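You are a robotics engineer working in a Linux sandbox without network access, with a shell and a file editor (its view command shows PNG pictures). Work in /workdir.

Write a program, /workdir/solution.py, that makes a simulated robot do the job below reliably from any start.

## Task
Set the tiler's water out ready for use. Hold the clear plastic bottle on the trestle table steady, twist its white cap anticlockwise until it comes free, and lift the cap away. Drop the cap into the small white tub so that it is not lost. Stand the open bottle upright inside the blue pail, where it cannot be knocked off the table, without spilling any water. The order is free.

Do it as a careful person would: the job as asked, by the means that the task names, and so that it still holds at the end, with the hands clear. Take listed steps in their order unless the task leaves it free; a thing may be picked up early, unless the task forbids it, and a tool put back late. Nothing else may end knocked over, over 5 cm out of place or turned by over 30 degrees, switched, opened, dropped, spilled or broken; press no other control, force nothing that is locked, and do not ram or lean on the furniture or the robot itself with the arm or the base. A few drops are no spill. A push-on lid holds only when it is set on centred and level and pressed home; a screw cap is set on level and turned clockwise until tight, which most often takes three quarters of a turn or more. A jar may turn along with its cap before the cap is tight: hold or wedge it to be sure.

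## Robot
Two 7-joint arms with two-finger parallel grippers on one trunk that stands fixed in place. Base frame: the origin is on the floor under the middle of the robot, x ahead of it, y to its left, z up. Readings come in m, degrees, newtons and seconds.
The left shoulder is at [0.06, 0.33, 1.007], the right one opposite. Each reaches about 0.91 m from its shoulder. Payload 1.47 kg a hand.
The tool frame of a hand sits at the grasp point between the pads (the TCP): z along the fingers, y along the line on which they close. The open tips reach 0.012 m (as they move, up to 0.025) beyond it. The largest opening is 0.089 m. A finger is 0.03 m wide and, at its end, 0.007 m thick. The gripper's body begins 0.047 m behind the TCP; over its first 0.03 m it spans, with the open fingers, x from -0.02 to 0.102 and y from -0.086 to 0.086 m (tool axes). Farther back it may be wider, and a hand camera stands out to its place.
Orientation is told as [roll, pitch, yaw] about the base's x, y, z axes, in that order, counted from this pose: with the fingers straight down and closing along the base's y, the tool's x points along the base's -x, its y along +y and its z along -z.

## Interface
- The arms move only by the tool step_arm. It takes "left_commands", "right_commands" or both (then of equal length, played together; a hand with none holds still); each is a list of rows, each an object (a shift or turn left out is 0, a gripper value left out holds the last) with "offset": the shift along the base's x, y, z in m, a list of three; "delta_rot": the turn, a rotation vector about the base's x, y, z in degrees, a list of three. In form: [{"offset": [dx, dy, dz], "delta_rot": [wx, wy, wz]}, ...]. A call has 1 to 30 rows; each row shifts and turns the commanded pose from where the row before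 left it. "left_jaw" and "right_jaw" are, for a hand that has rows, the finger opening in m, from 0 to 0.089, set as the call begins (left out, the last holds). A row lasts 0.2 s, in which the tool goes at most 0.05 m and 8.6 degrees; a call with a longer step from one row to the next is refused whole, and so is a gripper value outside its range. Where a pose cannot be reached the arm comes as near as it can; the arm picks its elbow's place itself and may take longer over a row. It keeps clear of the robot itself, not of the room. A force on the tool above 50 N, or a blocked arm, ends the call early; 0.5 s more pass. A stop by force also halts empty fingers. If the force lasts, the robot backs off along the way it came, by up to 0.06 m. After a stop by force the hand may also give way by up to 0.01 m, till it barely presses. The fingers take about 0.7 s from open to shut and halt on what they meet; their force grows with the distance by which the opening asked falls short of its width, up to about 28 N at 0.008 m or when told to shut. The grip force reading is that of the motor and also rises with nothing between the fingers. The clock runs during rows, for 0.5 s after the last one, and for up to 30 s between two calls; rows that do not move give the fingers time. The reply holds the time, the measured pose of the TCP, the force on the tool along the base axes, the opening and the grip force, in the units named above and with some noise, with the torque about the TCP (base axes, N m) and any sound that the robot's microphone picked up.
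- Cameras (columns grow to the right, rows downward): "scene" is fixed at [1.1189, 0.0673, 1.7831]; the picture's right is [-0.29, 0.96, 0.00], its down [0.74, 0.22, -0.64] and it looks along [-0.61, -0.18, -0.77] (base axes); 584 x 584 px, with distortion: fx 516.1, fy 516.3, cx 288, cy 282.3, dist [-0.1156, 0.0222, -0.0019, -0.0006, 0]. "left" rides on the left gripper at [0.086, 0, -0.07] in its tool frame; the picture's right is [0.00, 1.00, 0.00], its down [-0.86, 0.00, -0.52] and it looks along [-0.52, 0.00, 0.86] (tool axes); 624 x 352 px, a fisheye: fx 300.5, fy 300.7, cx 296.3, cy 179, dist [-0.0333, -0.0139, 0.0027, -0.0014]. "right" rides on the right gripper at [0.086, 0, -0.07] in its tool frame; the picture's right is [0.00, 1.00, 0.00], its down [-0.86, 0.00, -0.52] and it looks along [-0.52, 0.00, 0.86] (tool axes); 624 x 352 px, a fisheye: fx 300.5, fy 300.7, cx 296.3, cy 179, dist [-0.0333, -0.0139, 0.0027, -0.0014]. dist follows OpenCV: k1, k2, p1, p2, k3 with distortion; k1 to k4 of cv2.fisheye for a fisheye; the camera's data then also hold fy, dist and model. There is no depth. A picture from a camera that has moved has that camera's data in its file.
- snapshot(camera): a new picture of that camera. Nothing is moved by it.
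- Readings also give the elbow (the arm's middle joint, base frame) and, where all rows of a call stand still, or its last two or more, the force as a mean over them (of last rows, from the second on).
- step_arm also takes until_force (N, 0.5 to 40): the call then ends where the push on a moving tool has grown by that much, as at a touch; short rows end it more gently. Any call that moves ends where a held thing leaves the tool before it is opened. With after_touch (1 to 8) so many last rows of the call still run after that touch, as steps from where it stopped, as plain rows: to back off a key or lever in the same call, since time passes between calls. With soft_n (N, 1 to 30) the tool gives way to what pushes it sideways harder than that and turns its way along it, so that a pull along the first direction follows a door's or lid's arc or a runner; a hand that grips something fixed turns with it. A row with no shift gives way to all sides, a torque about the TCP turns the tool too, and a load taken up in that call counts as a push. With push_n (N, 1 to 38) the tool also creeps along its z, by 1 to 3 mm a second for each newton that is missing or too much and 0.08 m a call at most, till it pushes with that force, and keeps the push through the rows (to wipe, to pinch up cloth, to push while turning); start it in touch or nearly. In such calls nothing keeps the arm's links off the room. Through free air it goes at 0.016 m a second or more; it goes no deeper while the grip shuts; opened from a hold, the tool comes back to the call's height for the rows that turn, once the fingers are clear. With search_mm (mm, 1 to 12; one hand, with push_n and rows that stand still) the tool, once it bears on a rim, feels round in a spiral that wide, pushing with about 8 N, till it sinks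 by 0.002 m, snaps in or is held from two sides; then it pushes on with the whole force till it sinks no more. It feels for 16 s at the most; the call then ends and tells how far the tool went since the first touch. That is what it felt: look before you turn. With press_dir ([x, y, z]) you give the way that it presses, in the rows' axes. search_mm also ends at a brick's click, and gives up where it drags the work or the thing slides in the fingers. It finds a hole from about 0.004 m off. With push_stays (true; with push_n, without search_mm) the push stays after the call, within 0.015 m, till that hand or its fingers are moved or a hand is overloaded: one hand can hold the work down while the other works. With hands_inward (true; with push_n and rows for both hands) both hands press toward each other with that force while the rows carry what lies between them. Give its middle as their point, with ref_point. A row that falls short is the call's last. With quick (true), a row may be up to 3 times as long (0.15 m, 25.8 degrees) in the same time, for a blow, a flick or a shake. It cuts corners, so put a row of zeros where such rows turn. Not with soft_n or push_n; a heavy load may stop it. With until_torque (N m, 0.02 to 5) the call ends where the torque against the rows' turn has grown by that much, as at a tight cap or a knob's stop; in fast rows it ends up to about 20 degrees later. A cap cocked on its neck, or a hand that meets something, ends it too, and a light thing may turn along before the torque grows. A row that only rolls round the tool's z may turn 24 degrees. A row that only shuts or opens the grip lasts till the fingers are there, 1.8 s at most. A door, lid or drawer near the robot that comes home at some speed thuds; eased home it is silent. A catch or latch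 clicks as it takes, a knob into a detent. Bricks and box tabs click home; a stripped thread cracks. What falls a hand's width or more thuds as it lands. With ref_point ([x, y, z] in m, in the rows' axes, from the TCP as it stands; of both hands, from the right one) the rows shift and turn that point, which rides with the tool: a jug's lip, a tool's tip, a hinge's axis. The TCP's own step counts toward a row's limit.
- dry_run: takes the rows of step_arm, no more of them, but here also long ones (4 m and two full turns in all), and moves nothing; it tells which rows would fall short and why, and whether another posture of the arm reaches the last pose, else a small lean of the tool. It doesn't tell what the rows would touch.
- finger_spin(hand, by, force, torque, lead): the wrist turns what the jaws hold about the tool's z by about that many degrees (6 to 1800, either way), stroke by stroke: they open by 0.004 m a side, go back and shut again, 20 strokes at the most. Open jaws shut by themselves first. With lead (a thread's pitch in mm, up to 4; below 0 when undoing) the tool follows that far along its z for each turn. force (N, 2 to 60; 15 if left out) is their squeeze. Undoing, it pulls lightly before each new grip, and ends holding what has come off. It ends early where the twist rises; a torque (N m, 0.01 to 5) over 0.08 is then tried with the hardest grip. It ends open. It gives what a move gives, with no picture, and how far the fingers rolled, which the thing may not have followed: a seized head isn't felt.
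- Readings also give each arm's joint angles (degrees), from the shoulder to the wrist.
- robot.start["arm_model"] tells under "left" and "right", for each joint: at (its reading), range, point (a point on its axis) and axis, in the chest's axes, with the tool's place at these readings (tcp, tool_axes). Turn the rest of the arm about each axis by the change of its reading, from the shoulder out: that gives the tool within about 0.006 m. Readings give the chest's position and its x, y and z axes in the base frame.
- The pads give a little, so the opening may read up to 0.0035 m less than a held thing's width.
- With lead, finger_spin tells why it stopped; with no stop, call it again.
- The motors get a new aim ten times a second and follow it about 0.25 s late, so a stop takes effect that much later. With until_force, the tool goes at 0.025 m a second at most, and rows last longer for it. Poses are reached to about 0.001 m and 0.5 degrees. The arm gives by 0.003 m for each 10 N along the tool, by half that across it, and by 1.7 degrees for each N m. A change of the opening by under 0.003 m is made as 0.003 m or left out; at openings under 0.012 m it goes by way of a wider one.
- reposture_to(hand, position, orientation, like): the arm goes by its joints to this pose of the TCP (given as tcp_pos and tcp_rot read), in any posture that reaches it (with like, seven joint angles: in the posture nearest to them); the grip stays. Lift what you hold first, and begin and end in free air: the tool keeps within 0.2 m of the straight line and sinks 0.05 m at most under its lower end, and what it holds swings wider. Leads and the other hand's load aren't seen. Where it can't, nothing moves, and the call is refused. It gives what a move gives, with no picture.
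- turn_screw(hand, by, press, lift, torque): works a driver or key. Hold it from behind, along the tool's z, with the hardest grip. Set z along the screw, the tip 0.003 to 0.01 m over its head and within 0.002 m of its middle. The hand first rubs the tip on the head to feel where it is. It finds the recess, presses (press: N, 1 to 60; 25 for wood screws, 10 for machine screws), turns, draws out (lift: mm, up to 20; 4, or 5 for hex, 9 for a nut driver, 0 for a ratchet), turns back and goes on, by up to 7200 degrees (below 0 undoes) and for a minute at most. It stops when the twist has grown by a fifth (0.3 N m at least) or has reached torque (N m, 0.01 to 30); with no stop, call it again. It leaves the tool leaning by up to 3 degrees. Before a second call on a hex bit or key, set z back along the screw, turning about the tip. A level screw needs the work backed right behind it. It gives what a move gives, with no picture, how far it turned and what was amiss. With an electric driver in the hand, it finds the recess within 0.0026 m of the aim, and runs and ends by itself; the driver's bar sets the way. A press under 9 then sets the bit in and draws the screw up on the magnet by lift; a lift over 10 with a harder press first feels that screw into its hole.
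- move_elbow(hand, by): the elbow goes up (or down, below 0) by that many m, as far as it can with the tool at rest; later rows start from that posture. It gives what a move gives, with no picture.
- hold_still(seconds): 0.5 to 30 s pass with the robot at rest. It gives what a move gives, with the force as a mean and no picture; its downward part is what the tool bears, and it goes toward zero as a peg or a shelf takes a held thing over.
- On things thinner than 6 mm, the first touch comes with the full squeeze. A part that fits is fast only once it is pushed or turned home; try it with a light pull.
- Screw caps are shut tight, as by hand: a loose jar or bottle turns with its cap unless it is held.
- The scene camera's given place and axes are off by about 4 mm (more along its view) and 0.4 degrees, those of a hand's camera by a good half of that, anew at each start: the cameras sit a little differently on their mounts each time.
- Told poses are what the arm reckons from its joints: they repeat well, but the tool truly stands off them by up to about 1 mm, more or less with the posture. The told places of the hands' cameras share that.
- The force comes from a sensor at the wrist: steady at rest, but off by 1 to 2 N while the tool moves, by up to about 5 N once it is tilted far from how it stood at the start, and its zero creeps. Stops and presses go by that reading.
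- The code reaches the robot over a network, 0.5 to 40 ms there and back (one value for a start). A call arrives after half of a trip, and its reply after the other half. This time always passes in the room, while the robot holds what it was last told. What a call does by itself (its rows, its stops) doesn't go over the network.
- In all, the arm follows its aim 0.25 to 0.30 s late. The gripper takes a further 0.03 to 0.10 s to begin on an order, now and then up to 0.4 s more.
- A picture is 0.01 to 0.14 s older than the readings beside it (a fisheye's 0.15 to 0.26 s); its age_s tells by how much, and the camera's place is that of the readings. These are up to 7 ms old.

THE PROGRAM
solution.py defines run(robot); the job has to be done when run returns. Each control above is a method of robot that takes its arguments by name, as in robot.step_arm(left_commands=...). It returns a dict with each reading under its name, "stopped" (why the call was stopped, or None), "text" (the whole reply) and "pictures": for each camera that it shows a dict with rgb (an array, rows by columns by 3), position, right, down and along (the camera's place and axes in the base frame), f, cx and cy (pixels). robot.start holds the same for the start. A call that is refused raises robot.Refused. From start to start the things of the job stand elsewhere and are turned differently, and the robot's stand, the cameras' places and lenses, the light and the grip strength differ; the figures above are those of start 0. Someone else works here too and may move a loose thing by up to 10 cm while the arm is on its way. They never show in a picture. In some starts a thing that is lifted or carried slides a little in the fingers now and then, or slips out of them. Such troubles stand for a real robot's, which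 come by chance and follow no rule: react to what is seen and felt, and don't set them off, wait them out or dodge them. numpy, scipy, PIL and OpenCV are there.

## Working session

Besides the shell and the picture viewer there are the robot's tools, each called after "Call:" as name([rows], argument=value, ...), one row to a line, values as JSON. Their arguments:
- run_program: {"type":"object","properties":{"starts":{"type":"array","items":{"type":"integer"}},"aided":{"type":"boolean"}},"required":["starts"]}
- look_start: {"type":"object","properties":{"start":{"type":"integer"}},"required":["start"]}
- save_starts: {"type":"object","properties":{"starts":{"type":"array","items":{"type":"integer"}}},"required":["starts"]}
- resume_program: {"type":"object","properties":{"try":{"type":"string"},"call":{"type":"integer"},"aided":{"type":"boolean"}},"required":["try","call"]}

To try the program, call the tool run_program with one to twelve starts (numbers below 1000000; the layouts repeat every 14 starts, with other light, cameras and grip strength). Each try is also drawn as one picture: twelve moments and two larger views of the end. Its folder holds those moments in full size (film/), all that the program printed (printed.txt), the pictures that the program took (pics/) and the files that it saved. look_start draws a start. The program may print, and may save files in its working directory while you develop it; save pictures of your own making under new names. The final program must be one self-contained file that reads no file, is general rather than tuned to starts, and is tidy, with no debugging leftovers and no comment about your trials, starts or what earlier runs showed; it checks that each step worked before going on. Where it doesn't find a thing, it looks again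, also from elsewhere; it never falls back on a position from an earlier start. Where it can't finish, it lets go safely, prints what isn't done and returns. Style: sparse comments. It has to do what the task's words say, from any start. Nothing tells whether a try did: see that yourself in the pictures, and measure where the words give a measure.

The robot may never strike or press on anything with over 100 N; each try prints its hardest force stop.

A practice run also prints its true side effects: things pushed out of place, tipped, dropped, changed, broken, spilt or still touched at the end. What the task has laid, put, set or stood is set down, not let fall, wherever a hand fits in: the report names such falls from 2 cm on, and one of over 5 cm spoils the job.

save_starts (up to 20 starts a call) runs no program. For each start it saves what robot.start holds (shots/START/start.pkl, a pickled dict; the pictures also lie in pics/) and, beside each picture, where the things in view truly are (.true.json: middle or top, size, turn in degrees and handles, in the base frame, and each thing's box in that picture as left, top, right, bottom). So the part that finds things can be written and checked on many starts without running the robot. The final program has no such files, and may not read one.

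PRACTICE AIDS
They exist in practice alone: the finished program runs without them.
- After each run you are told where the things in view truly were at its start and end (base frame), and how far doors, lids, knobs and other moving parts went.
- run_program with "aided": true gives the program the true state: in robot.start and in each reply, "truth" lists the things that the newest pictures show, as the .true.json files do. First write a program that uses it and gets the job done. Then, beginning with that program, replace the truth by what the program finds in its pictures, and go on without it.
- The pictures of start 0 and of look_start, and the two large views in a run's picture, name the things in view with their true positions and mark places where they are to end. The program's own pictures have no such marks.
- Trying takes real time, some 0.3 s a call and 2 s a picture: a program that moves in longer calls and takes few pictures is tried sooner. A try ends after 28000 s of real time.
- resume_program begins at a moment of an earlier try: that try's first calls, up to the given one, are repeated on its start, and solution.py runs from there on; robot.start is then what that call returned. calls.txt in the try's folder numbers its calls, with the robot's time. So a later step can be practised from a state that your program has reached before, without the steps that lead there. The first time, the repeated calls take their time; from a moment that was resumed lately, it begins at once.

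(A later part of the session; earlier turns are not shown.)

Call:
run_program(starts=[112,113,114,115,116,117,118,119,120,121,122,125], aided=false)

```text
start 112: the program ran to its end; ended at 140 s after 80 calls; force stops 0; side effects: none; picture: runs/031_start112/film.png
truly, at the start (base frame, m): water bottle middle [0.605, -0.02, 0.881], turned -153.0 degrees; lid middle [0.605, -0.02, 1.035], turned -153.0 degrees; batch tub middle [0.609, -0.457, 0.763], turned 143.0 degrees; mixing pail middle [0.599, 0.252, 0.79], turned -90.0 degrees
truly, at the end (base frame, m): water bottle middle [0.595, 0.25, 0.885], turned -135.0 degrees; lid middle [0.608, -0.45, 0.735], turned -107.0 degrees; batch tub middle [0.609, -0.457, 0.763], turned 143.0 degrees; mixing pail middle [0.599, 0.252, 0.79], turned -90.0 degrees
truly, parts that move: breaker lever turns from 0 (shut) to 9 (open) degrees: -0 at the start, -0 to -0 on the way, -0 at the end; scoring lever turns from 0 (shut) to 45 (open) degrees: -0 at the start, -0 to -0 on the way, -0 at the end; mitre guide turns from 0 (shut) to 45 (open) degrees: 0 at the start, 0 to 0 on the way, 0 at the end; cutter carriage slides from 0 (shut) to 645 (open) mm: 0 at the start, 0 to 0 on the way, 0 at the end; oil spray button slides from 0 (shut) to 4 (open) mm: -0 at the start, -0 to -0 on the way, -0 at the end; nipper handle turns from 0 (shut) to 12 (open) degrees: -0 at the start, -0 to -0 on the way, -0 at the end
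Done: the cap is in the tub and the open bottle stands in the pail.

start 113: the program ran to its end; ended at 135 s after 81 calls; force stops 0; side effects: none; picture: runs/031_start113/film.png
truly, at the start (base frame, m): water bottle middle [0.615, 0.059, 0.881], turned 111.0 degrees; lid middle [0.615, 0.059, 1.035], turned 111.0 degrees; batch tub middle [0.647, -0.171, 0.763], turned 93.0 degrees; mixing pail middle [0.637, 0.289, 0.79], turned -75.0 degrees
truly, at the end (base frame, m): water bottle middle [0.64, 0.286, 0.885], turned 122.0 degrees; lid middle [0.647, -0.17, 0.735], turned -4.0 degrees; batch tub middle [0.647, -0.171, 0.763], turned 93.0 degrees; mixing pail middle [0.637, 0.289, 0.79], turned -75.0 degrees
truly, parts that move: breaker lever turns from 0 (shut) to 9 (open) degrees: -0 at the start, -0 to -0 on the way, -0 at the end; oil spray button slides from 0 (shut) to 4 (open) mm: -0 at the start, -0 to -0 on the way, -0 at the end; nipper handle turns from 0 (shut) to 12 (open) degrees: -0 at the start, -0 to -0 on the way, -0 at the end
Done: the cap is in the tub and the open bottle stands in the pail.

start 114: the program ran to its end; ended at 155 s after 85 calls; force stops 0; side effects: none; picture: runs/031_start114/film.png
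truly, at the start (base frame, m): water bottle middle [0.653, 0.059, 0.881], turned -178.0 degrees; lid middle [0.653, 0.059, 1.035], turned -178.0 degrees; batch tub middle [0.652, -0.176, 0.763], turned 36.0 degrees; mixing pail middle [0.671, 0.244, 0.79], turned -113.0 degrees
truly, at the end (base frame, m): water bottle middle [0.672, 0.246, 0.885], turned -168.0 degrees; lid middle [0.65, -0.177, 0.735], turned -111.0 degrees; batch tub middle [0.652, -0.176, 0.763], turned 36.0 degrees; mixing pail middle [0.671, 0.244, 0.79], turned -113.0 degrees
truly, parts that move: breaker lever turns from 0 (shut) to 9 (open) degrees: -0 at the start, -0 to -0 on the way, -0 at the end; nipper handle turns from 0 (shut) to 12 (open) degrees: -0 at the start, -0 to -0 on the way, -0 at the end
Done: the cap is in the tub and the open bottle stands in the pail.

start 115: the program ran to its end; ended at 146 s after 79 calls; force stops 0; side effects: none; picture: runs/031_start115/film.png
truly, at the start (base frame, m): water bottle middle [0.619, -0.043, 0.881], turned 149.0 degrees; lid middle [0.619, -0.043, 1.035], turned 149.0 degrees; batch tub middle [0.606, -0.391, 0.763], turned 56.0 degrees; mixing pail middle [0.64, 0.35, 0.79], turned -24.0 degrees
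truly, at the end (base frame, m): water bottle middle [0.642, 0.348, 0.885], turned 169.0 degrees; lid middle [0.607, -0.387, 0.735], turned -159.0 degrees; batch tub middle [0.606, -0.391, 0.763], turned 56.0 degrees; mixing pail middle [0.64, 0.35, 0.79], turned -24.0 degrees
truly, parts that move: breaker lever turns from 0 (shut) to 9 (open) degrees: -0 at the start, -0 to -0 on the way, -0 at the end; scoring lever turns from 0 (shut) to 45 (open) degrees: -0 at the start, -0 to -0 on the way, -0 at the end; mitre guide turns from 0 (shut) to 45 (open) degrees: 0 at the start, 0 to 0 on the way, 0 at the end; cutter carriage slides from 0 (shut) to 645 (open) mm: 0 at the start, 0 to 0 on the way, 0 at the end; nipper handle turns from 0 (shut) to 12 (open) degrees: -0 at the start, -0 to -0 on the way, -0 at the end
Done: the cap is in the tub and the open bottle stands in the pail.

start 116: the program ran to its end; ended at 152 s after 85 calls; force stops 0; side effects: none; picture: runs/031_start116/film.png
truly, at the start (base frame, m): water bottle middle [0.692, 0.004, 0.881], turned 128.0 degrees; lid middle [0.692, 0.004, 1.035], turned 128.0 degrees; batch tub middle [0.713, -0.237, 0.763], turned -30.0 degrees; mixing pail middle [0.678, 0.209, 0.79], turned -141.0 degrees
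truly, at the end (base frame, m): water bottle middle [0.679, 0.207, 0.885], turned 141.0 degrees; lid middle [0.712, -0.235, 0.735], turned -169.0 degrees; batch tub middle [0.713, -0.237, 0.763], turned -30.0 degrees; mixing pail middle [0.678, 0.209, 0.79], turned -141.0 degrees
truly, parts that move: breaker lever turns from 0 (shut) to 9 (open) degrees: -0 at the start, -0 to -0 on the way, -0 at the end; scoring wheel turns from 0 (shut) to 360 (open) degrees: -0 at the start, -0 to -0 on the way, -0 at the end; mitre guide turns from 0 (shut) to 45 (open) degrees: 0 at the start, 0 to 0 on the way, 0 at the end; scoring lever turns from 0 (shut) to 45 (open) degrees: -0 at the start, -0 to -0 on the way, -0 at the end; nipper handle turns from 0 (shut) to 12 (open) degrees: -0 at the start, -0 to -0 on the way, -0 at the end
Done: the cap is in the tub and the open bottle stands in the pail.

start 117: the program ran to its end; ended at 128 s after 81 calls; force stops 0; side effects: none; picture: runs/031_start117/film.png
truly, at the start (base frame, m): water bottle middle [0.647, -0.023, 0.881], turned 133.0 degrees; lid middle [0.647, -0.023, 1.035], turned 133.0 degrees; batch tub middle [0.634, -0.285, 0.763], turned -43.0 degrees; mixing pail middle [0.624, 0.207, 0.79], turned 113.0 degrees
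truly, at the end (base frame, m): water bottle middle [0.625, 0.205, 0.885], turned 149.0 degrees; lid middle [0.634, -0.283, 0.735], turned 10.0 degrees; batch tub middle [0.634, -0.285, 0.763], turned -43.0 degrees; mixing pail middle [0.624, 0.207, 0.79], turned 113.0 degrees
truly, parts that move: breaker lever turns from 0 (shut) to 9 (open) degrees: -0 at the start, -0 to -0 on the way, -0 at the end; scoring lever turns from 0 (shut) to 45 (open) degrees: -0 at the start, -0 to -0 on the way, -0 at the end; scoring wheel turns from 0 (shut) to 360 (open) degrees: -0 at the start, -0 to -0 on the way, -0 at the end; mitre guide turns from 0 (shut) to 45 (open) degrees: 0 at the start, 0 to 0 on the way, 0 at the end; nipper handle turns from 0 (shut) to 12 (open) degrees: -0 at the start, -0 to -0 on the way, -0 at the end
Done: the cap is in the tub and the open bottle stands in the pail.

start 118: the program ran to its end; ended at 144 s after 79 calls; force stops 0; side effects: none; picture: runs/031_start118/film.png
truly, at the start (base frame, m): water bottle middle [0.701, -0.057, 0.881], turned -8.0 degrees; lid middle [0.701, -0.057, 1.035], turned -8.0 degrees; batch tub middle [0.699, -0.354, 0.763], turned -127.0 degrees; mixing pail middle [0.68, 0.128, 0.79], turned -49.0 degrees
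truly, at the end (base frame, m): water bottle middle [0.679, 0.126, 0.885], turned 4.0 degrees; lid middle [0.7, -0.351, 0.735], turned 53.0 degrees; batch tub middle [0.699, -0.354, 0.763], turned -127.0 degrees; mixing pail middle [0.68, 0.128, 0.79], turned -49.0 degrees
truly, parts that move: breaker lever turns from 0 (shut) to 9 (open) degrees: -0 at the start, -0 to -0 on the way, -0 at the end; scoring lever turns from 0 (shut) to 45 (open) degrees: -0 at the start, -0 to -0 on the way, -0 at the end; scoring wheel turns from 0 (shut) to 360 (open) degrees: -0 at the start, -0 to -0 on the way, -0 at the end; mitre guide turns from 0 (shut) to 45 (open) degrees: 0 at the start, 0 to 0 on the way, 0 at the end; cutter carriage slides from 0 (shut) to 645 (open) mm: 0 at the start, 0 to 0 on the way, 0 at the end; nipper handle turns from 0 (shut) to 12 (open) degrees: -0 at the start, -0 to -0 on the way, -0 at the end
Done: the cap is in the tub and the open bottle stands in the pail.

start 119: the program ran to its end; ended at 143 s after 80 calls; force stops 0; side effects: none; picture: runs/031_start119/film.png
truly, at the start (base frame, m): water bottle middle [0.664, -0.19, 0.881], turned 10.0 degrees; lid middle [0.664, -0.19, 1.035], turned 10.0 degrees; batch tub middle [0.607, -0.455, 0.763], turned -92.0 degrees; mixing pail middle [0.632, -0.007, 0.79], turned 99.0 degrees
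truly, at the end (base frame, m): water bottle middle [0.629, -0.008, 0.885], turned 20.0 degrees; lid middle [0.607, -0.455, 0.735], turned 74.0 degrees; batch tub middle [0.607, -0.455, 0.763], turned -92.0 degrees; mixing pail middle [0.632, -0.007, 0.79], turned 99.0 degrees
truly, parts that move: breaker lever turns from 0 (shut) to 9 (open) degrees: -0 at the start, -0 to -0 on the way, -0 at the end; scoring lever turns from 0 (shut) to 45 (open) degrees: -0 at the start, -0 to -0 on the way, -0 at the end; mitre guide turns from 0 (shut) to 45 (open) degrees: 0 at the start, 0 to 0 on the way, 0 at the end; cutter carriage slides from 0 (shut) to 645 (open) mm: 0 at the start, 0 to 0 on the way, 0 at the end
Done: the cap is in the tub and the open bottle stands in the pail.

start 120: the program ran to its end; ended at 169 s after 99 calls; force stops 0; side effects: none; picture: runs/031_start120/film.png
truly, at the start (base frame, m): water bottle middle [0.598, -0.16, 0.881], turned -61.0 degrees; lid middle [0.598, -0.16, 1.035], turned -61.0 degrees; batch tub middle [0.639, -0.361, 0.763], turned -107.0 degrees; mixing pail middle [0.638, 0.183, 0.79], turned 54.0 degrees
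truly, at the end (base frame, m): water bottle middle [0.643, 0.187, 0.885], turned -29.0 degrees; lid middle [0.64, -0.36, 0.735], turned 10.0 degrees; batch tub middle [0.639, -0.361, 0.763], turned -107.0 degrees; mixing pail middle [0.638, 0.183, 0.79], turned 54.0 degrees
truly, parts that move: breaker lever turns from 0 (shut) to 9 (open) degrees: -0 at the start, -0 to -0 on the way, -0 at the end; scoring lever turns from 0 (shut) to 45 (open) degrees: -0 at the start, -0 to -0 on the way, -0 at the end; scoring wheel turns from 0 (shut) to 360 (open) degrees: -0 at the start, -0 to -0 on the way, -0 at the end; mitre guide turns from 0 (shut) to 45 (open) degrees: 0 at the start, 0 to 0 on the way, 0 at the end; cutter carriage slides from 0 (shut) to 645 (open) mm: 0 at the start, 0 to 0 on the way, 0 at the end
Setback: the bottle slipped from the fingers.
Done: the cap is in the tub and the open bottle stands in the pail.

start 121: the program ran to its end; ended at 135 s after 73 calls; force stops 0; side effects: none; picture: runs/031_start121/film.png
truly, at the start (base frame, m): water bottle middle [0.574, -0.076, 0.881], turned 166.0 degrees; lid middle [0.574, -0.076, 1.035], turned 166.0 degrees; batch tub middle [0.605, -0.39, 0.763], turned -76.0 degrees; mixing pail middle [0.602, 0.122, 0.79], turned 72.0 degrees
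truly, at the end (base frame, m): water bottle middle [0.602, 0.121, 0.885], turned -177.0 degrees; lid middle [0.606, -0.388, 0.735], turned -134.0 degrees; batch tub middle [0.605, -0.39, 0.763], turned -76.0 degrees; mixing pail middle [0.602, 0.122, 0.79], turned 72.0 degrees
truly, parts that move: breaker lever turns from 0 (shut) to 9 (open) degrees: -0 at the start, -0 to -0 on the way, -0 at the end; scoring lever turns from 0 (shut) to 45 (open) degrees: -0 at the start, -0 to -0 on the way, -0 at the end; mitre guide turns from 0 (shut) to 45 (open) degrees: 0 at the start, 0 to 0 on the way, 0 at the end; cutter carriage slides from 0 (shut) to 645 (open) mm: 0 at the start, 0 to 0 on the way, 0 at the end
Done: the cap is in the tub and the open bottle stands in the pail.

start 122: the program ran to its end; ended at 141 s after 78 calls; force stops 0; side effects: none; picture: runs/031_start122/film.png
truly, at the start (base frame, m): water bottle middle [0.652, -0.06, 0.881], turned 27.0 degrees; lid middle [0.652, -0.06, 1.035], turned 27.0 degrees; batch tub middle [0.623, -0.263, 0.763], turned -48.0 degrees; mixing pail middle [0.627, 0.163, 0.79], turned -149.0 degrees
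truly, at the end (base frame, m): water bottle middle [0.627, 0.162, 0.885], turned 47.0 degrees; lid middle [0.621, -0.262, 0.735], turned 97.0 degrees; batch tub middle [0.623, -0.263, 0.763], turned -48.0 degrees; mixing pail middle [0.627, 0.163, 0.79], turned -149.0 degrees
truly, parts that move: breaker lever turns from 0 (shut) to 9 (open) degrees: -0 at the start, -0 to -0 on the way, -0 at the end; scoring lever turns from 0 (shut) to 45 (open) degrees: -0 at the start, -0 to -0 on the way, -0 at the end; mitre guide turns from 0 (shut) to 45 (open) degrees: 0 at the start, 0 to 0 on the way, 0 at the end; scoring wheel turns from 0 (shut) to 360 (open) degrees: -0 at the start, -0 to -0 on the way, -0 at the end; nipper handle turns from 0 (shut) to 12 (open) degrees: -0 at the start, -0 to -0 on the way, -0 at the end
Done: the cap is in the tub and the open bottle stands in the pail.

start 125: the program ran to its end; ended at 137 s after 77 calls; force stops 0; side effects: none; picture: runs/031_start125/film.png
truly, at the start (base frame, m): water bottle middle [0.612, -0.102, 0.881], turned 89.0 degrees; lid middle [0.612, -0.102, 1.035], turned 89.0 degrees; batch tub middle [0.57, -0.356, 0.763], turned 51.0 degrees; mixing pail middle [0.568, 0.119, 0.79], turned 50.0 degrees
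truly, at the end (base frame, m): water bottle middle [0.567, 0.122, 0.885], turned 112.0 degrees; lid middle [0.57, -0.355, 0.735], turned 154.0 degrees; batch tub middle [0.57, -0.356, 0.763], turned 51.0 degrees; mixing pail middle [0.568, 0.119, 0.79], turned 50.0 degrees
truly, parts that move: breaker lever turns from 0 (shut) to 9 (open) degrees: -0 at the start, -0 to -0 on the way, -0 at the end; scoring lever turns from 0 (shut) to 45 (open) degrees: -0 at the start, -0 to -0 on the way, -0 at the end; mitre guide turns from 0 (shut) to 45 (open) degrees: 0 at the start, 0 to 0 on the way, 0 at the end; scoring wheel turns from 0 (shut) to 360 (open) degrees: -0 at the start, -0 to -0 on the way, -0 at the end; nipper handle turns from 0 (shut) to 12 (open) degrees: -0 at the start, -0 to -0 on the way, -0 at the end
Done: the cap is in the tub and the open bottle stands in the pail.
```

View /workdir/runs/031_start120/film.png

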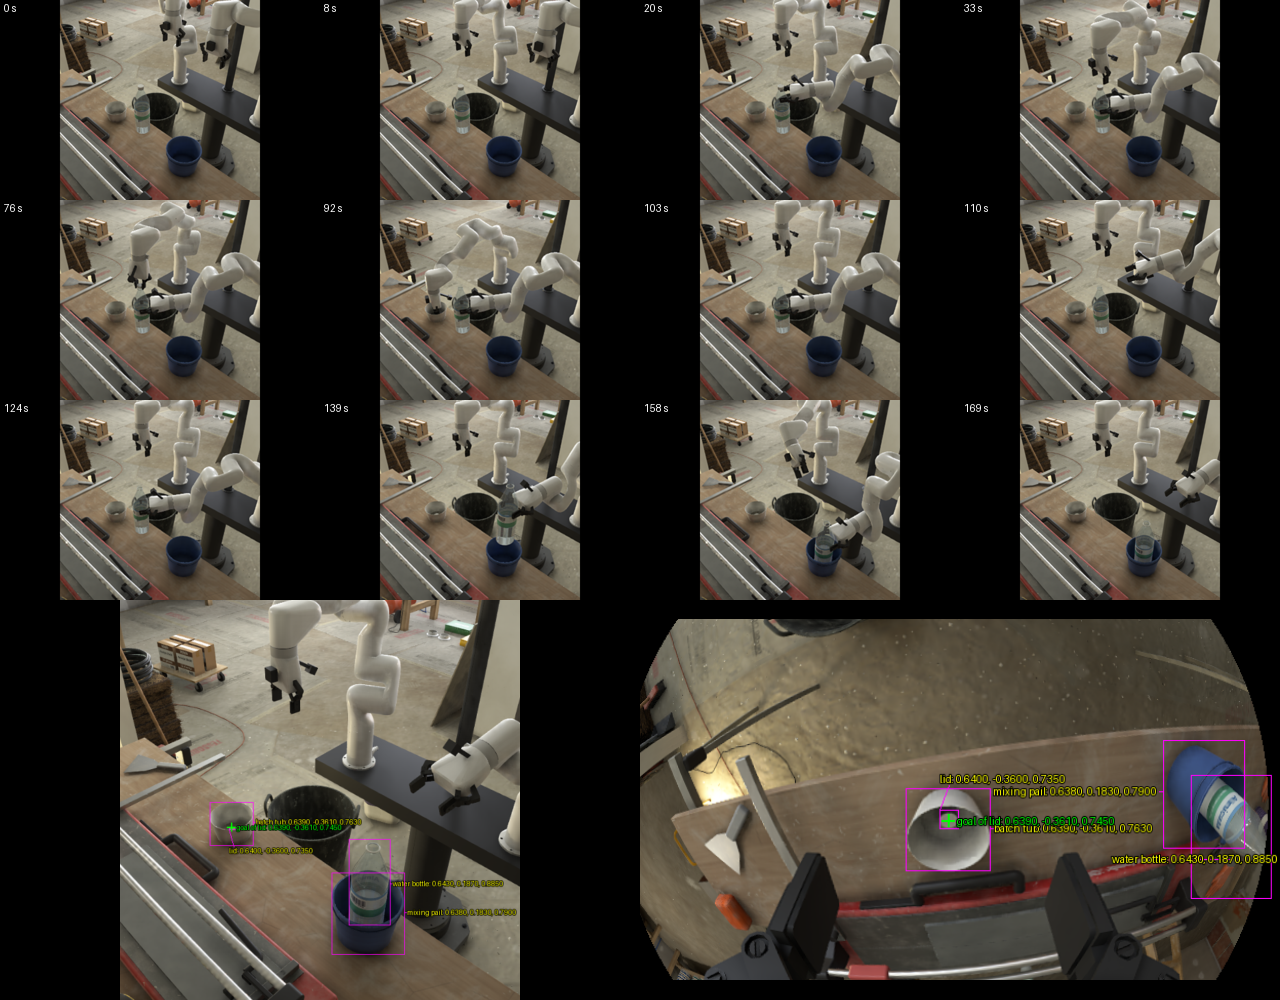

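Call:
run_program(starts=[123,124,126,127,128,129,130,131,132,133,134,135], aided=false)

```text
start 123: the program ran to its end; ended at 137 s after 75 calls; force stops 0; side effects: none; picture: runs/032_start123/film.png
truly, at the start (base frame, m): water bottle middle [0.597, -0.099, 0.881], turned 94.0 degrees; lid middle [0.597, -0.099, 1.035], turned 94.0 degrees; batch tub middle [0.655, -0.37, 0.763], turned -120.0 degrees; mixing pail middle [0.641, 0.128, 0.79], turned -120.0 degrees
truly, at the end (base frame, m): water bottle middle [0.648, 0.124, 0.885], turned 115.0 degrees; lid middle [0.652, -0.386, 0.735], turned 155.0 degrees; batch tub middle [0.655, -0.37, 0.763], turned -120.0 degrees; mixing pail middle [0.641, 0.128, 0.79], turned -120.0 degrees
truly, parts that move: breaker lever turns from 0 (shut) to 9 (open) degrees: -0 at the start, -0 to -0 on the way, -0 at the end; scoring lever turns from 0 (shut) to 45 (open) degrees: -0 at the start, -0 to -0 on the way, -0 at the end; scoring wheel turns from 0 (shut) to 360 (open) degrees: -0 at the start, -0 to -0 on the way, -0 at the end; mitre guide turns from 0 (shut) to 45 (open) degrees: 0 at the start, 0 to 0 on the way, 0 at the end; cutter carriage slides from 0 (shut) to 645 (open) mm: 0 at the start, 0 to 0 on the way, 0 at the end; nipper handle turns from 0 (shut) to 12 (open) degrees: -0 at the start, -0 to -0 on the way, -0 at the end
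Done: the cap is in the tub and the open bottle stands in the pail.

start 124: the program ran to its end; ended at 142 s after 79 calls; force stops 0; side effects: none; picture: runs/032_start124/film.png
truly, at the start (base frame, m): water bottle middle [0.689, 0.028, 0.881], turned 42.0 degrees; lid middle [0.689, 0.028, 1.035], turned 42.0 degrees; batch tub middle [0.67, -0.27, 0.763], turned 2.0 degrees; mixing pail middle [0.609, 0.201, 0.79], turned 176.0 degrees
truly, at the end (base frame, m): water bottle middle [0.608, 0.199, 0.885], turned 53.0 degrees; lid middle [0.668, -0.269, 0.735], turned 101.0 degrees; batch tub middle [0.67, -0.27, 0.763], turned 2.0 degrees; mixing pail middle [0.609, 0.201, 0.79], turned 176.0 degrees
truly, parts that move: breaker lever turns from 0 (shut) to 9 (open) degrees: -0 at the start, -0 to -0 on the way, -0 at the end; scoring lever turns from 0 (shut) to 45 (open) degrees: -0 at the start, -0 to -0 on the way, -0 at the end; scoring wheel turns from 0 (shut) to 360 (open) degrees: -0 at the start, -0 to -0 on the way, -0 at the end; mitre guide turns from 0 (shut) to 45 (open) degrees: 0 at the start, 0 to 0 on the way, 0 at the end; cutter carriage slides from 0 (shut) to 645 (open) mm: 0 at the start, 0 to 0 on the way, 0 at the end; nipper handle turns from 0 (shut) to 12 (open) degrees: -0 at the start, -0 to -0 on the way, -0 at the end
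Done: the cap is in the tub and the open bottle stands in the pail.

start 126: the program ran to its end; ended at 147 s after 80 calls; force stops 0; side effects: none; picture: runs/032_start126/film.png
truly, at the start (base frame, m): water bottle middle [0.605, -0.02, 0.881], turned -153.0 degrees; lid middle [0.605, -0.02, 1.035], turned -153.0 degrees; batch tub middle [0.609, -0.457, 0.763], turned 143.0 degrees; mixing pail middle [0.599, 0.252, 0.79], turned -90.0 degrees
truly, at the end (base frame, m): water bottle middle [0.605, 0.254, 0.885], turned -135.0 degrees; lid middle [0.609, -0.458, 0.735], turned -107.0 degrees; batch tub middle [0.609, -0.457, 0.763], turned 143.0 degrees; mixing pail middle [0.599, 0.252, 0.79], turned -90.0 degrees
truly, parts that move: breaker lever turns from 0 (shut) to 9 (open) degrees: -0 at the start, -0 to -0 on the way, -0 at the end; scoring lever turns from 0 (shut) to 45 (open) degrees: -0 at the start, -0 to -0 on the way, -0 at the end; mitre guide turns from 0 (shut) to 45 (open) degrees: 0 at the start, 0 to 0 on the way, 0 at the end; cutter carriage slides from 0 (shut) to 645 (open) mm: 0 at the start, 0 to 0 on the way, 0 at the end; nipper handle turns from 0 (shut) to 12 (open) degrees: -0 at the start, -0 to -0 on the way, -0 at the end
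Done: the cap is in the tub and the open bottle stands in the pail.

start 127: the program ran to its end; ended at 148 s after 80 calls; force stops 0; side effects: none; picture: runs/032_start127/film.png
truly, at the start (base frame, m): water bottle middle [0.615, 0.059, 0.881], turned 111.0 degrees; lid middle [0.615, 0.059, 1.035], turned 111.0 degrees; batch tub middle [0.647, -0.171, 0.763], turned 93.0 degrees; mixing pail middle [0.637, 0.289, 0.79], turned -75.0 degrees
truly, at the end (base frame, m): water bottle middle [0.635, 0.29, 0.885], turned 122.0 degrees; lid middle [0.647, -0.171, 0.735], turned 175.0 degrees; batch tub middle [0.647, -0.171, 0.763], turned 93.0 degrees; mixing pail middle [0.637, 0.289, 0.79], turned -75.0 degrees
truly, parts that move: breaker lever turns from 0 (shut) to 9 (open) degrees: -0 at the start, -0 to -0 on the way, -0 at the end; nipper handle turns from 0 (shut) to 12 (open) degrees: -0 at the start, -0 to -0 on the way, -0 at the end
Done: the cap is in the tub and the open bottle stands in the pail.

start 128: the program ran to its end; ended at 155 s after 85 calls; force stops 0; side effects: none; picture: runs/032_start128/film.png
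truly, at the start (base frame, m): water bottle middle [0.653, 0.059, 0.881], turned -178.0 degrees; lid middle [0.653, 0.059, 1.035], turned -178.0 degrees; batch tub middle [0.652, -0.176, 0.763], turned 36.0 degrees; mixing pail middle [0.671, 0.244, 0.79], turned -113.0 degrees
truly, at the end (base frame, m): water bottle middle [0.67, 0.242, 0.885], turned -169.0 degrees; lid middle [0.651, -0.174, 0.735], turned -110.0 degrees; batch tub middle [0.652, -0.176, 0.763], turned 36.0 degrees; mixing pail middle [0.671, 0.244, 0.79], turned -113.0 degrees
truly, parts that move: breaker lever turns from 0 (shut) to 9 (open) degrees: -0 at the start, -0 to -0 on the way, -0 at the end; nipper handle turns from 0 (shut) to 12 (open) degrees: -0 at the start, -0 to -0 on the way, -0 at the end
Done: the cap is in the tub and the open bottle stands in the pail.

start 129: the program ran to its end; ended at 146 s after 80 calls; force stops 0; side effects: none; picture: runs/032_start129/film.png
truly, at the start (base frame, m): water bottle middle [0.619, -0.043, 0.881], turned 149.0 degrees; lid middle [0.619, -0.043, 1.035], turned 149.0 degrees; batch tub middle [0.606, -0.391, 0.763], turned 56.0 degrees; mixing pail middle [0.64, 0.35, 0.79], turned -24.0 degrees
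truly, at the end (base frame, m): water bottle middle [0.639, 0.354, 0.885], turned 177.0 degrees; lid middle [0.607, -0.391, 0.735], turned -160.0 degrees; batch tub middle [0.606, -0.391, 0.763], turned 56.0 degrees; mixing pail middle [0.64, 0.35, 0.79], turned -24.0 degrees
truly, parts that move: breaker lever turns from 0 (shut) to 9 (open) degrees: -0 at the start, -0 to -0 on the way, -0 at the end; scoring lever turns from 0 (shut) to 45 (open) degrees: -0 at the start, -0 to -0 on the way, -0 at the end; mitre guide turns from 0 (shut) to 45 (open) degrees: 0 at the start, 0 to 0 on the way, 0 at the end; cutter carriage slides from 0 (shut) to 645 (open) mm: 0 at the start, 0 to 0 on the way, 0 at the end; nipper handle turns from 0 (shut) to 12 (open) degrees: -0 at the start, -0 to -0 on the way, -0 at the end
Done: the cap is in the tub and the open bottle stands in the pail.

start 130: the program ran to its end; ended at 153 s after 85 calls; force stops 0; side effects: none; picture: runs/032_start130/film.png
truly, at the start (base frame, m): water bottle middle [0.692, 0.004, 0.881], turned 128.0 degrees; lid middle [0.692, 0.004, 1.035], turned 128.0 degrees; batch tub middle [0.713, -0.237, 0.763], turned -30.0 degrees; mixing pail middle [0.678, 0.209, 0.79], turned -141.0 degrees
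truly, at the end (base frame, m): water bottle middle [0.676, 0.209, 0.885], turned 142.0 degrees; lid middle [0.713, -0.237, 0.735], turned -168.0 degrees; batch tub middle [0.713, -0.237, 0.763], turned -30.0 degrees; mixing pail middle [0.678, 0.209, 0.79], turned -141.0 degrees
truly, parts that move: breaker lever turns from 0 (shut) to 9 (open) degrees: -0 at the start, -0 to -0 on the way, -0 at the end; mitre guide turns from 0 (shut) to 45 (open) degrees: 0 at the start, 0 to 0 on the way, 0 at the end; scoring lever turns from 0 (shut) to 45 (open) degrees: -0 at the start, -0 to -0 on the way, -0 at the end; nipper handle turns from 0 (shut) to 12 (open) degrees: -0 at the start, -0 to -0 on the way, -0 at the end
Done: the cap is in the tub and the open bottle stands in the pail.

start 131: the program ran to its end; ended at 144 s after 79 calls; force stops 0; side effects: none; picture: runs/032_start131/film.png
truly, at the start (base frame, m): water bottle middle [0.647, -0.023, 0.881], turned 133.0 degrees; lid middle [0.647, -0.023, 1.035], turned 133.0 degrees; batch tub middle [0.634, -0.285, 0.763], turned -43.0 degrees; mixing pail middle [0.624, 0.207, 0.79], turned 113.0 degrees
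truly, at the end (base frame, m): water bottle middle [0.626, 0.206, 0.885], turned 149.0 degrees; lid middle [0.637, -0.284, 0.735], turned -165.0 degrees; batch tub middle [0.634, -0.285, 0.763], turned -43.0 degrees; mixing pail middle [0.624, 0.207, 0.79], turned 113.0 degrees
truly, parts that move: breaker lever turns from 0 (shut) to 9 (open) degrees: -0 at the start, -0 to -0 on the way, -0 at the end; scoring lever turns from 0 (shut) to 45 (open) degrees: -0 at the start, -0 to -0 on the way, -0 at the end; mitre guide turns from 0 (shut) to 45 (open) degrees: 0 at the start, 0 to 0 on the way, 0 at the end; scoring wheel turns from 0 (shut) to 360 (open) degrees: -0 at the start, -0 to -0 on the way, -0 at the end; nipper handle turns from 0 (shut) to 12 (open) degrees: -0 at the start, -0 to -0 on the way, -0 at the end
Done: the cap is in the tub and the open bottle stands in the pail.

start 132: the program ran to its end; ended at 144 s after 80 calls; force stops 0; side effects: none; picture: runs/032_start132/film.png
truly, at the start (base frame, m): water bottle middle [0.701, -0.057, 0.881], turned -8.0 degrees; lid middle [0.701, -0.057, 1.035], turned -8.0 degrees; batch tub middle [0.699, -0.354, 0.763], turned -127.0 degrees; mixing pail middle [0.68, 0.128, 0.79], turned -49.0 degrees
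truly, at the end (base frame, m): water bottle middle [0.676, 0.128, 0.885], turned 1.0 degrees; lid middle [0.701, -0.354, 0.735], turned 52.0 degrees; batch tub middle [0.699, -0.354, 0.763], turned -127.0 degrees; mixing pail middle [0.68, 0.128, 0.79], turned -49.0 degrees
truly, parts that move: breaker lever turns from 0 (shut) to 9 (open) degrees: -0 at the start, -0 to -0 on the way, -0 at the end; scoring lever turns from 0 (shut) to 45 (open) degrees: -0 at the start, -0 to -0 on the way, -0 at the end; mitre guide turns from 0 (shut) to 45 (open) degrees: 0 at the start, 0 to 0 on the way, 0 at the end; scoring wheel turns from 0 (shut) to 360 (open) degrees: -0 at the start, -0 to -0 on the way, -0 at the end; cutter carriage slides from 0 (shut) to 645 (open) mm: 0 at the start, 0 to 0 on the way, 0 at the end; nipper handle turns from 0 (shut) to 12 (open) degrees: -0 at the start, -0 to -0 on the way, -0 at the end
Done: the cap is in the tub and the open bottle stands in the pail.

start 133: the program ran to its end; ended at 140 s after 80 calls; force stops 0; side effects: none; picture: runs/032_start133/film.png
truly, at the start (base frame, m): water bottle middle [0.664, -0.19, 0.881], turned 10.0 degrees; lid middle [0.664, -0.19, 1.035], turned 10.0 degrees; batch tub middle [0.607, -0.455, 0.763], turned -92.0 degrees; mixing pail middle [0.632, -0.007, 0.79], turned 99.0 degrees
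truly, at the end (base frame, m): water bottle middle [0.631, -0.006, 0.885], turned 20.0 degrees; lid middle [0.607, -0.453, 0.735], turned 73.0 degrees; batch tub middle [0.607, -0.455, 0.763], turned -92.0 degrees; mixing pail middle [0.632, -0.007, 0.79], turned 99.0 degrees
truly, parts that move: breaker lever turns from 0 (shut) to 9 (open) degrees: -0 at the start, -0 to -0 on the way, -0 at the end; scoring lever turns from 0 (shut) to 45 (open) degrees: -0 at the start, -0 to -0 on the way, -0 at the end; mitre guide turns from 0 (shut) to 45 (open) degrees: 0 at the start, 0 to 0 on the way, 0 at the end; cutter carriage slides from 0 (shut) to 645 (open) mm: 0 at the start, 0 to 0 on the way, 0 at the end
Done: the cap is in the tub and the open bottle stands in the pail.

start 134: the program ran to its end; ended at 142 s after 76 calls; force stops 0; side effects: none; picture: runs/032_start134/film.png
truly, at the start (base frame, m): water bottle middle [0.598, -0.16, 0.881], turned -61.0 degrees; lid middle [0.598, -0.16, 1.035], turned -61.0 degrees; batch tub middle [0.639, -0.361, 0.763], turned -106.0 degrees; mixing pail middle [0.638, 0.183, 0.79], turned 54.0 degrees
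truly, at the end (base frame, m): water bottle middle [0.638, 0.187, 0.885], turned -31.0 degrees; lid middle [0.639, -0.358, 0.735], turned 5.0 degrees; batch tub middle [0.639, -0.361, 0.763], turned -107.0 degrees; mixing pail middle [0.638, 0.183, 0.79], turned 54.0 degrees
truly, parts that move: breaker lever turns from 0 (shut) to 9 (open) degrees: -0 at the start, -0 to -0 on the way, -0 at the end; scoring lever turns from 0 (shut) to 45 (open) degrees: -0 at the start, -0 to -0 on the way, -0 at the end; scoring wheel turns from 0 (shut) to 360 (open) degrees: -0 at the start, -0 to -0 on the way, -0 at the end; mitre guide turns from 0 (shut) to 45 (open) degrees: 0 at the start, 0 to 0 on the way, 0 at the end; cutter carriage slides from 0 (shut) to 645 (open) mm: 0 at the start, 0 to 0 on the way, 0 at the end
Done: the cap is in the tub and the open bottle stands in the pail.

start 135: the program ran to its end; ended at 134 s after 74 calls; force stops 0; side effects: none; picture: runs/032_start135/film.png
truly, at the start (base frame, m): water bottle middle [0.574, -0.076, 0.881], turned 166.0 degrees; lid middle [0.574, -0.076, 1.035], turned 166.0 degrees; batch tub middle [0.605, -0.39, 0.763], turned -76.0 degrees; mixing pail middle [0.602, 0.122, 0.79], turned 72.0 degrees
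truly, at the end (base frame, m): water bottle middle [0.606, 0.12, 0.885], turned -177.0 degrees; lid middle [0.609, -0.39, 0.735], turned -132.0 degrees; batch tub middle [0.605, -0.39, 0.763], turned -76.0 degrees; mixing pail middle [0.602, 0.122, 0.79], turned 72.0 degrees
truly, parts that move: breaker lever turns from 0 (shut) to 9 (open) degrees: -0 at the start, -0 to -0 on the way, -0 at the end; scoring lever turns from 0 (shut) to 45 (open) degrees: -0 at the start, -0 to -0 on the way, -0 at the end; mitre guide turns from 0 (shut) to 45 (open) degrees: 0 at the start, 0 to 0 on the way, 0 at the end; cutter carriage slides from 0 (shut) to 645 (open) mm: 0 at the start, 0 to 0 on the way, 0 at the end
Done: the cap is in the tub and the open bottle stands in the pail.
```

```bash
cd /workdir; md5sum solution.py runs/032_start135/solution.py runs/031_start112/solution.py; grep -n "#" solution.py; cat runs/03[12]_*/printed.txt | sort | uniq -c
```

```text
ace6520e813345a733c6d7de7cd0f0ca  solution.py
ace6520e813345a733c6d7de7cd0f0ca  runs/032_start135/solution.py
ace6520e813345a733c6d7de7cd0f0ca  runs/031_start112/solution.py
14:# Lengths are in m, angles in degrees, forces in N. Heights count from the table top.
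25:CAP_REACH = 0.615  # how far out the right hand can point straight down above the cap
27:LEAST_SQUEEZE, TIGHTEST_JAW = 10.0, 0.072  # the thin bottle cracks in a hard grip
28:SAFE_SLIDE, LONGEST_SLIDE = 0.025, 0.08  # of the bottle in the fingers, toward its tapering shoulder
44:# Geometry
81:# Seeing
250:# Moving
367:# The job
456:    # The bottle
603:    # The cap
728:    # Giving up
     24 Done: the cap is in the tub and the open bottle stands in the pail.
      1 Setback: the bottle slipped from the fingers.
```

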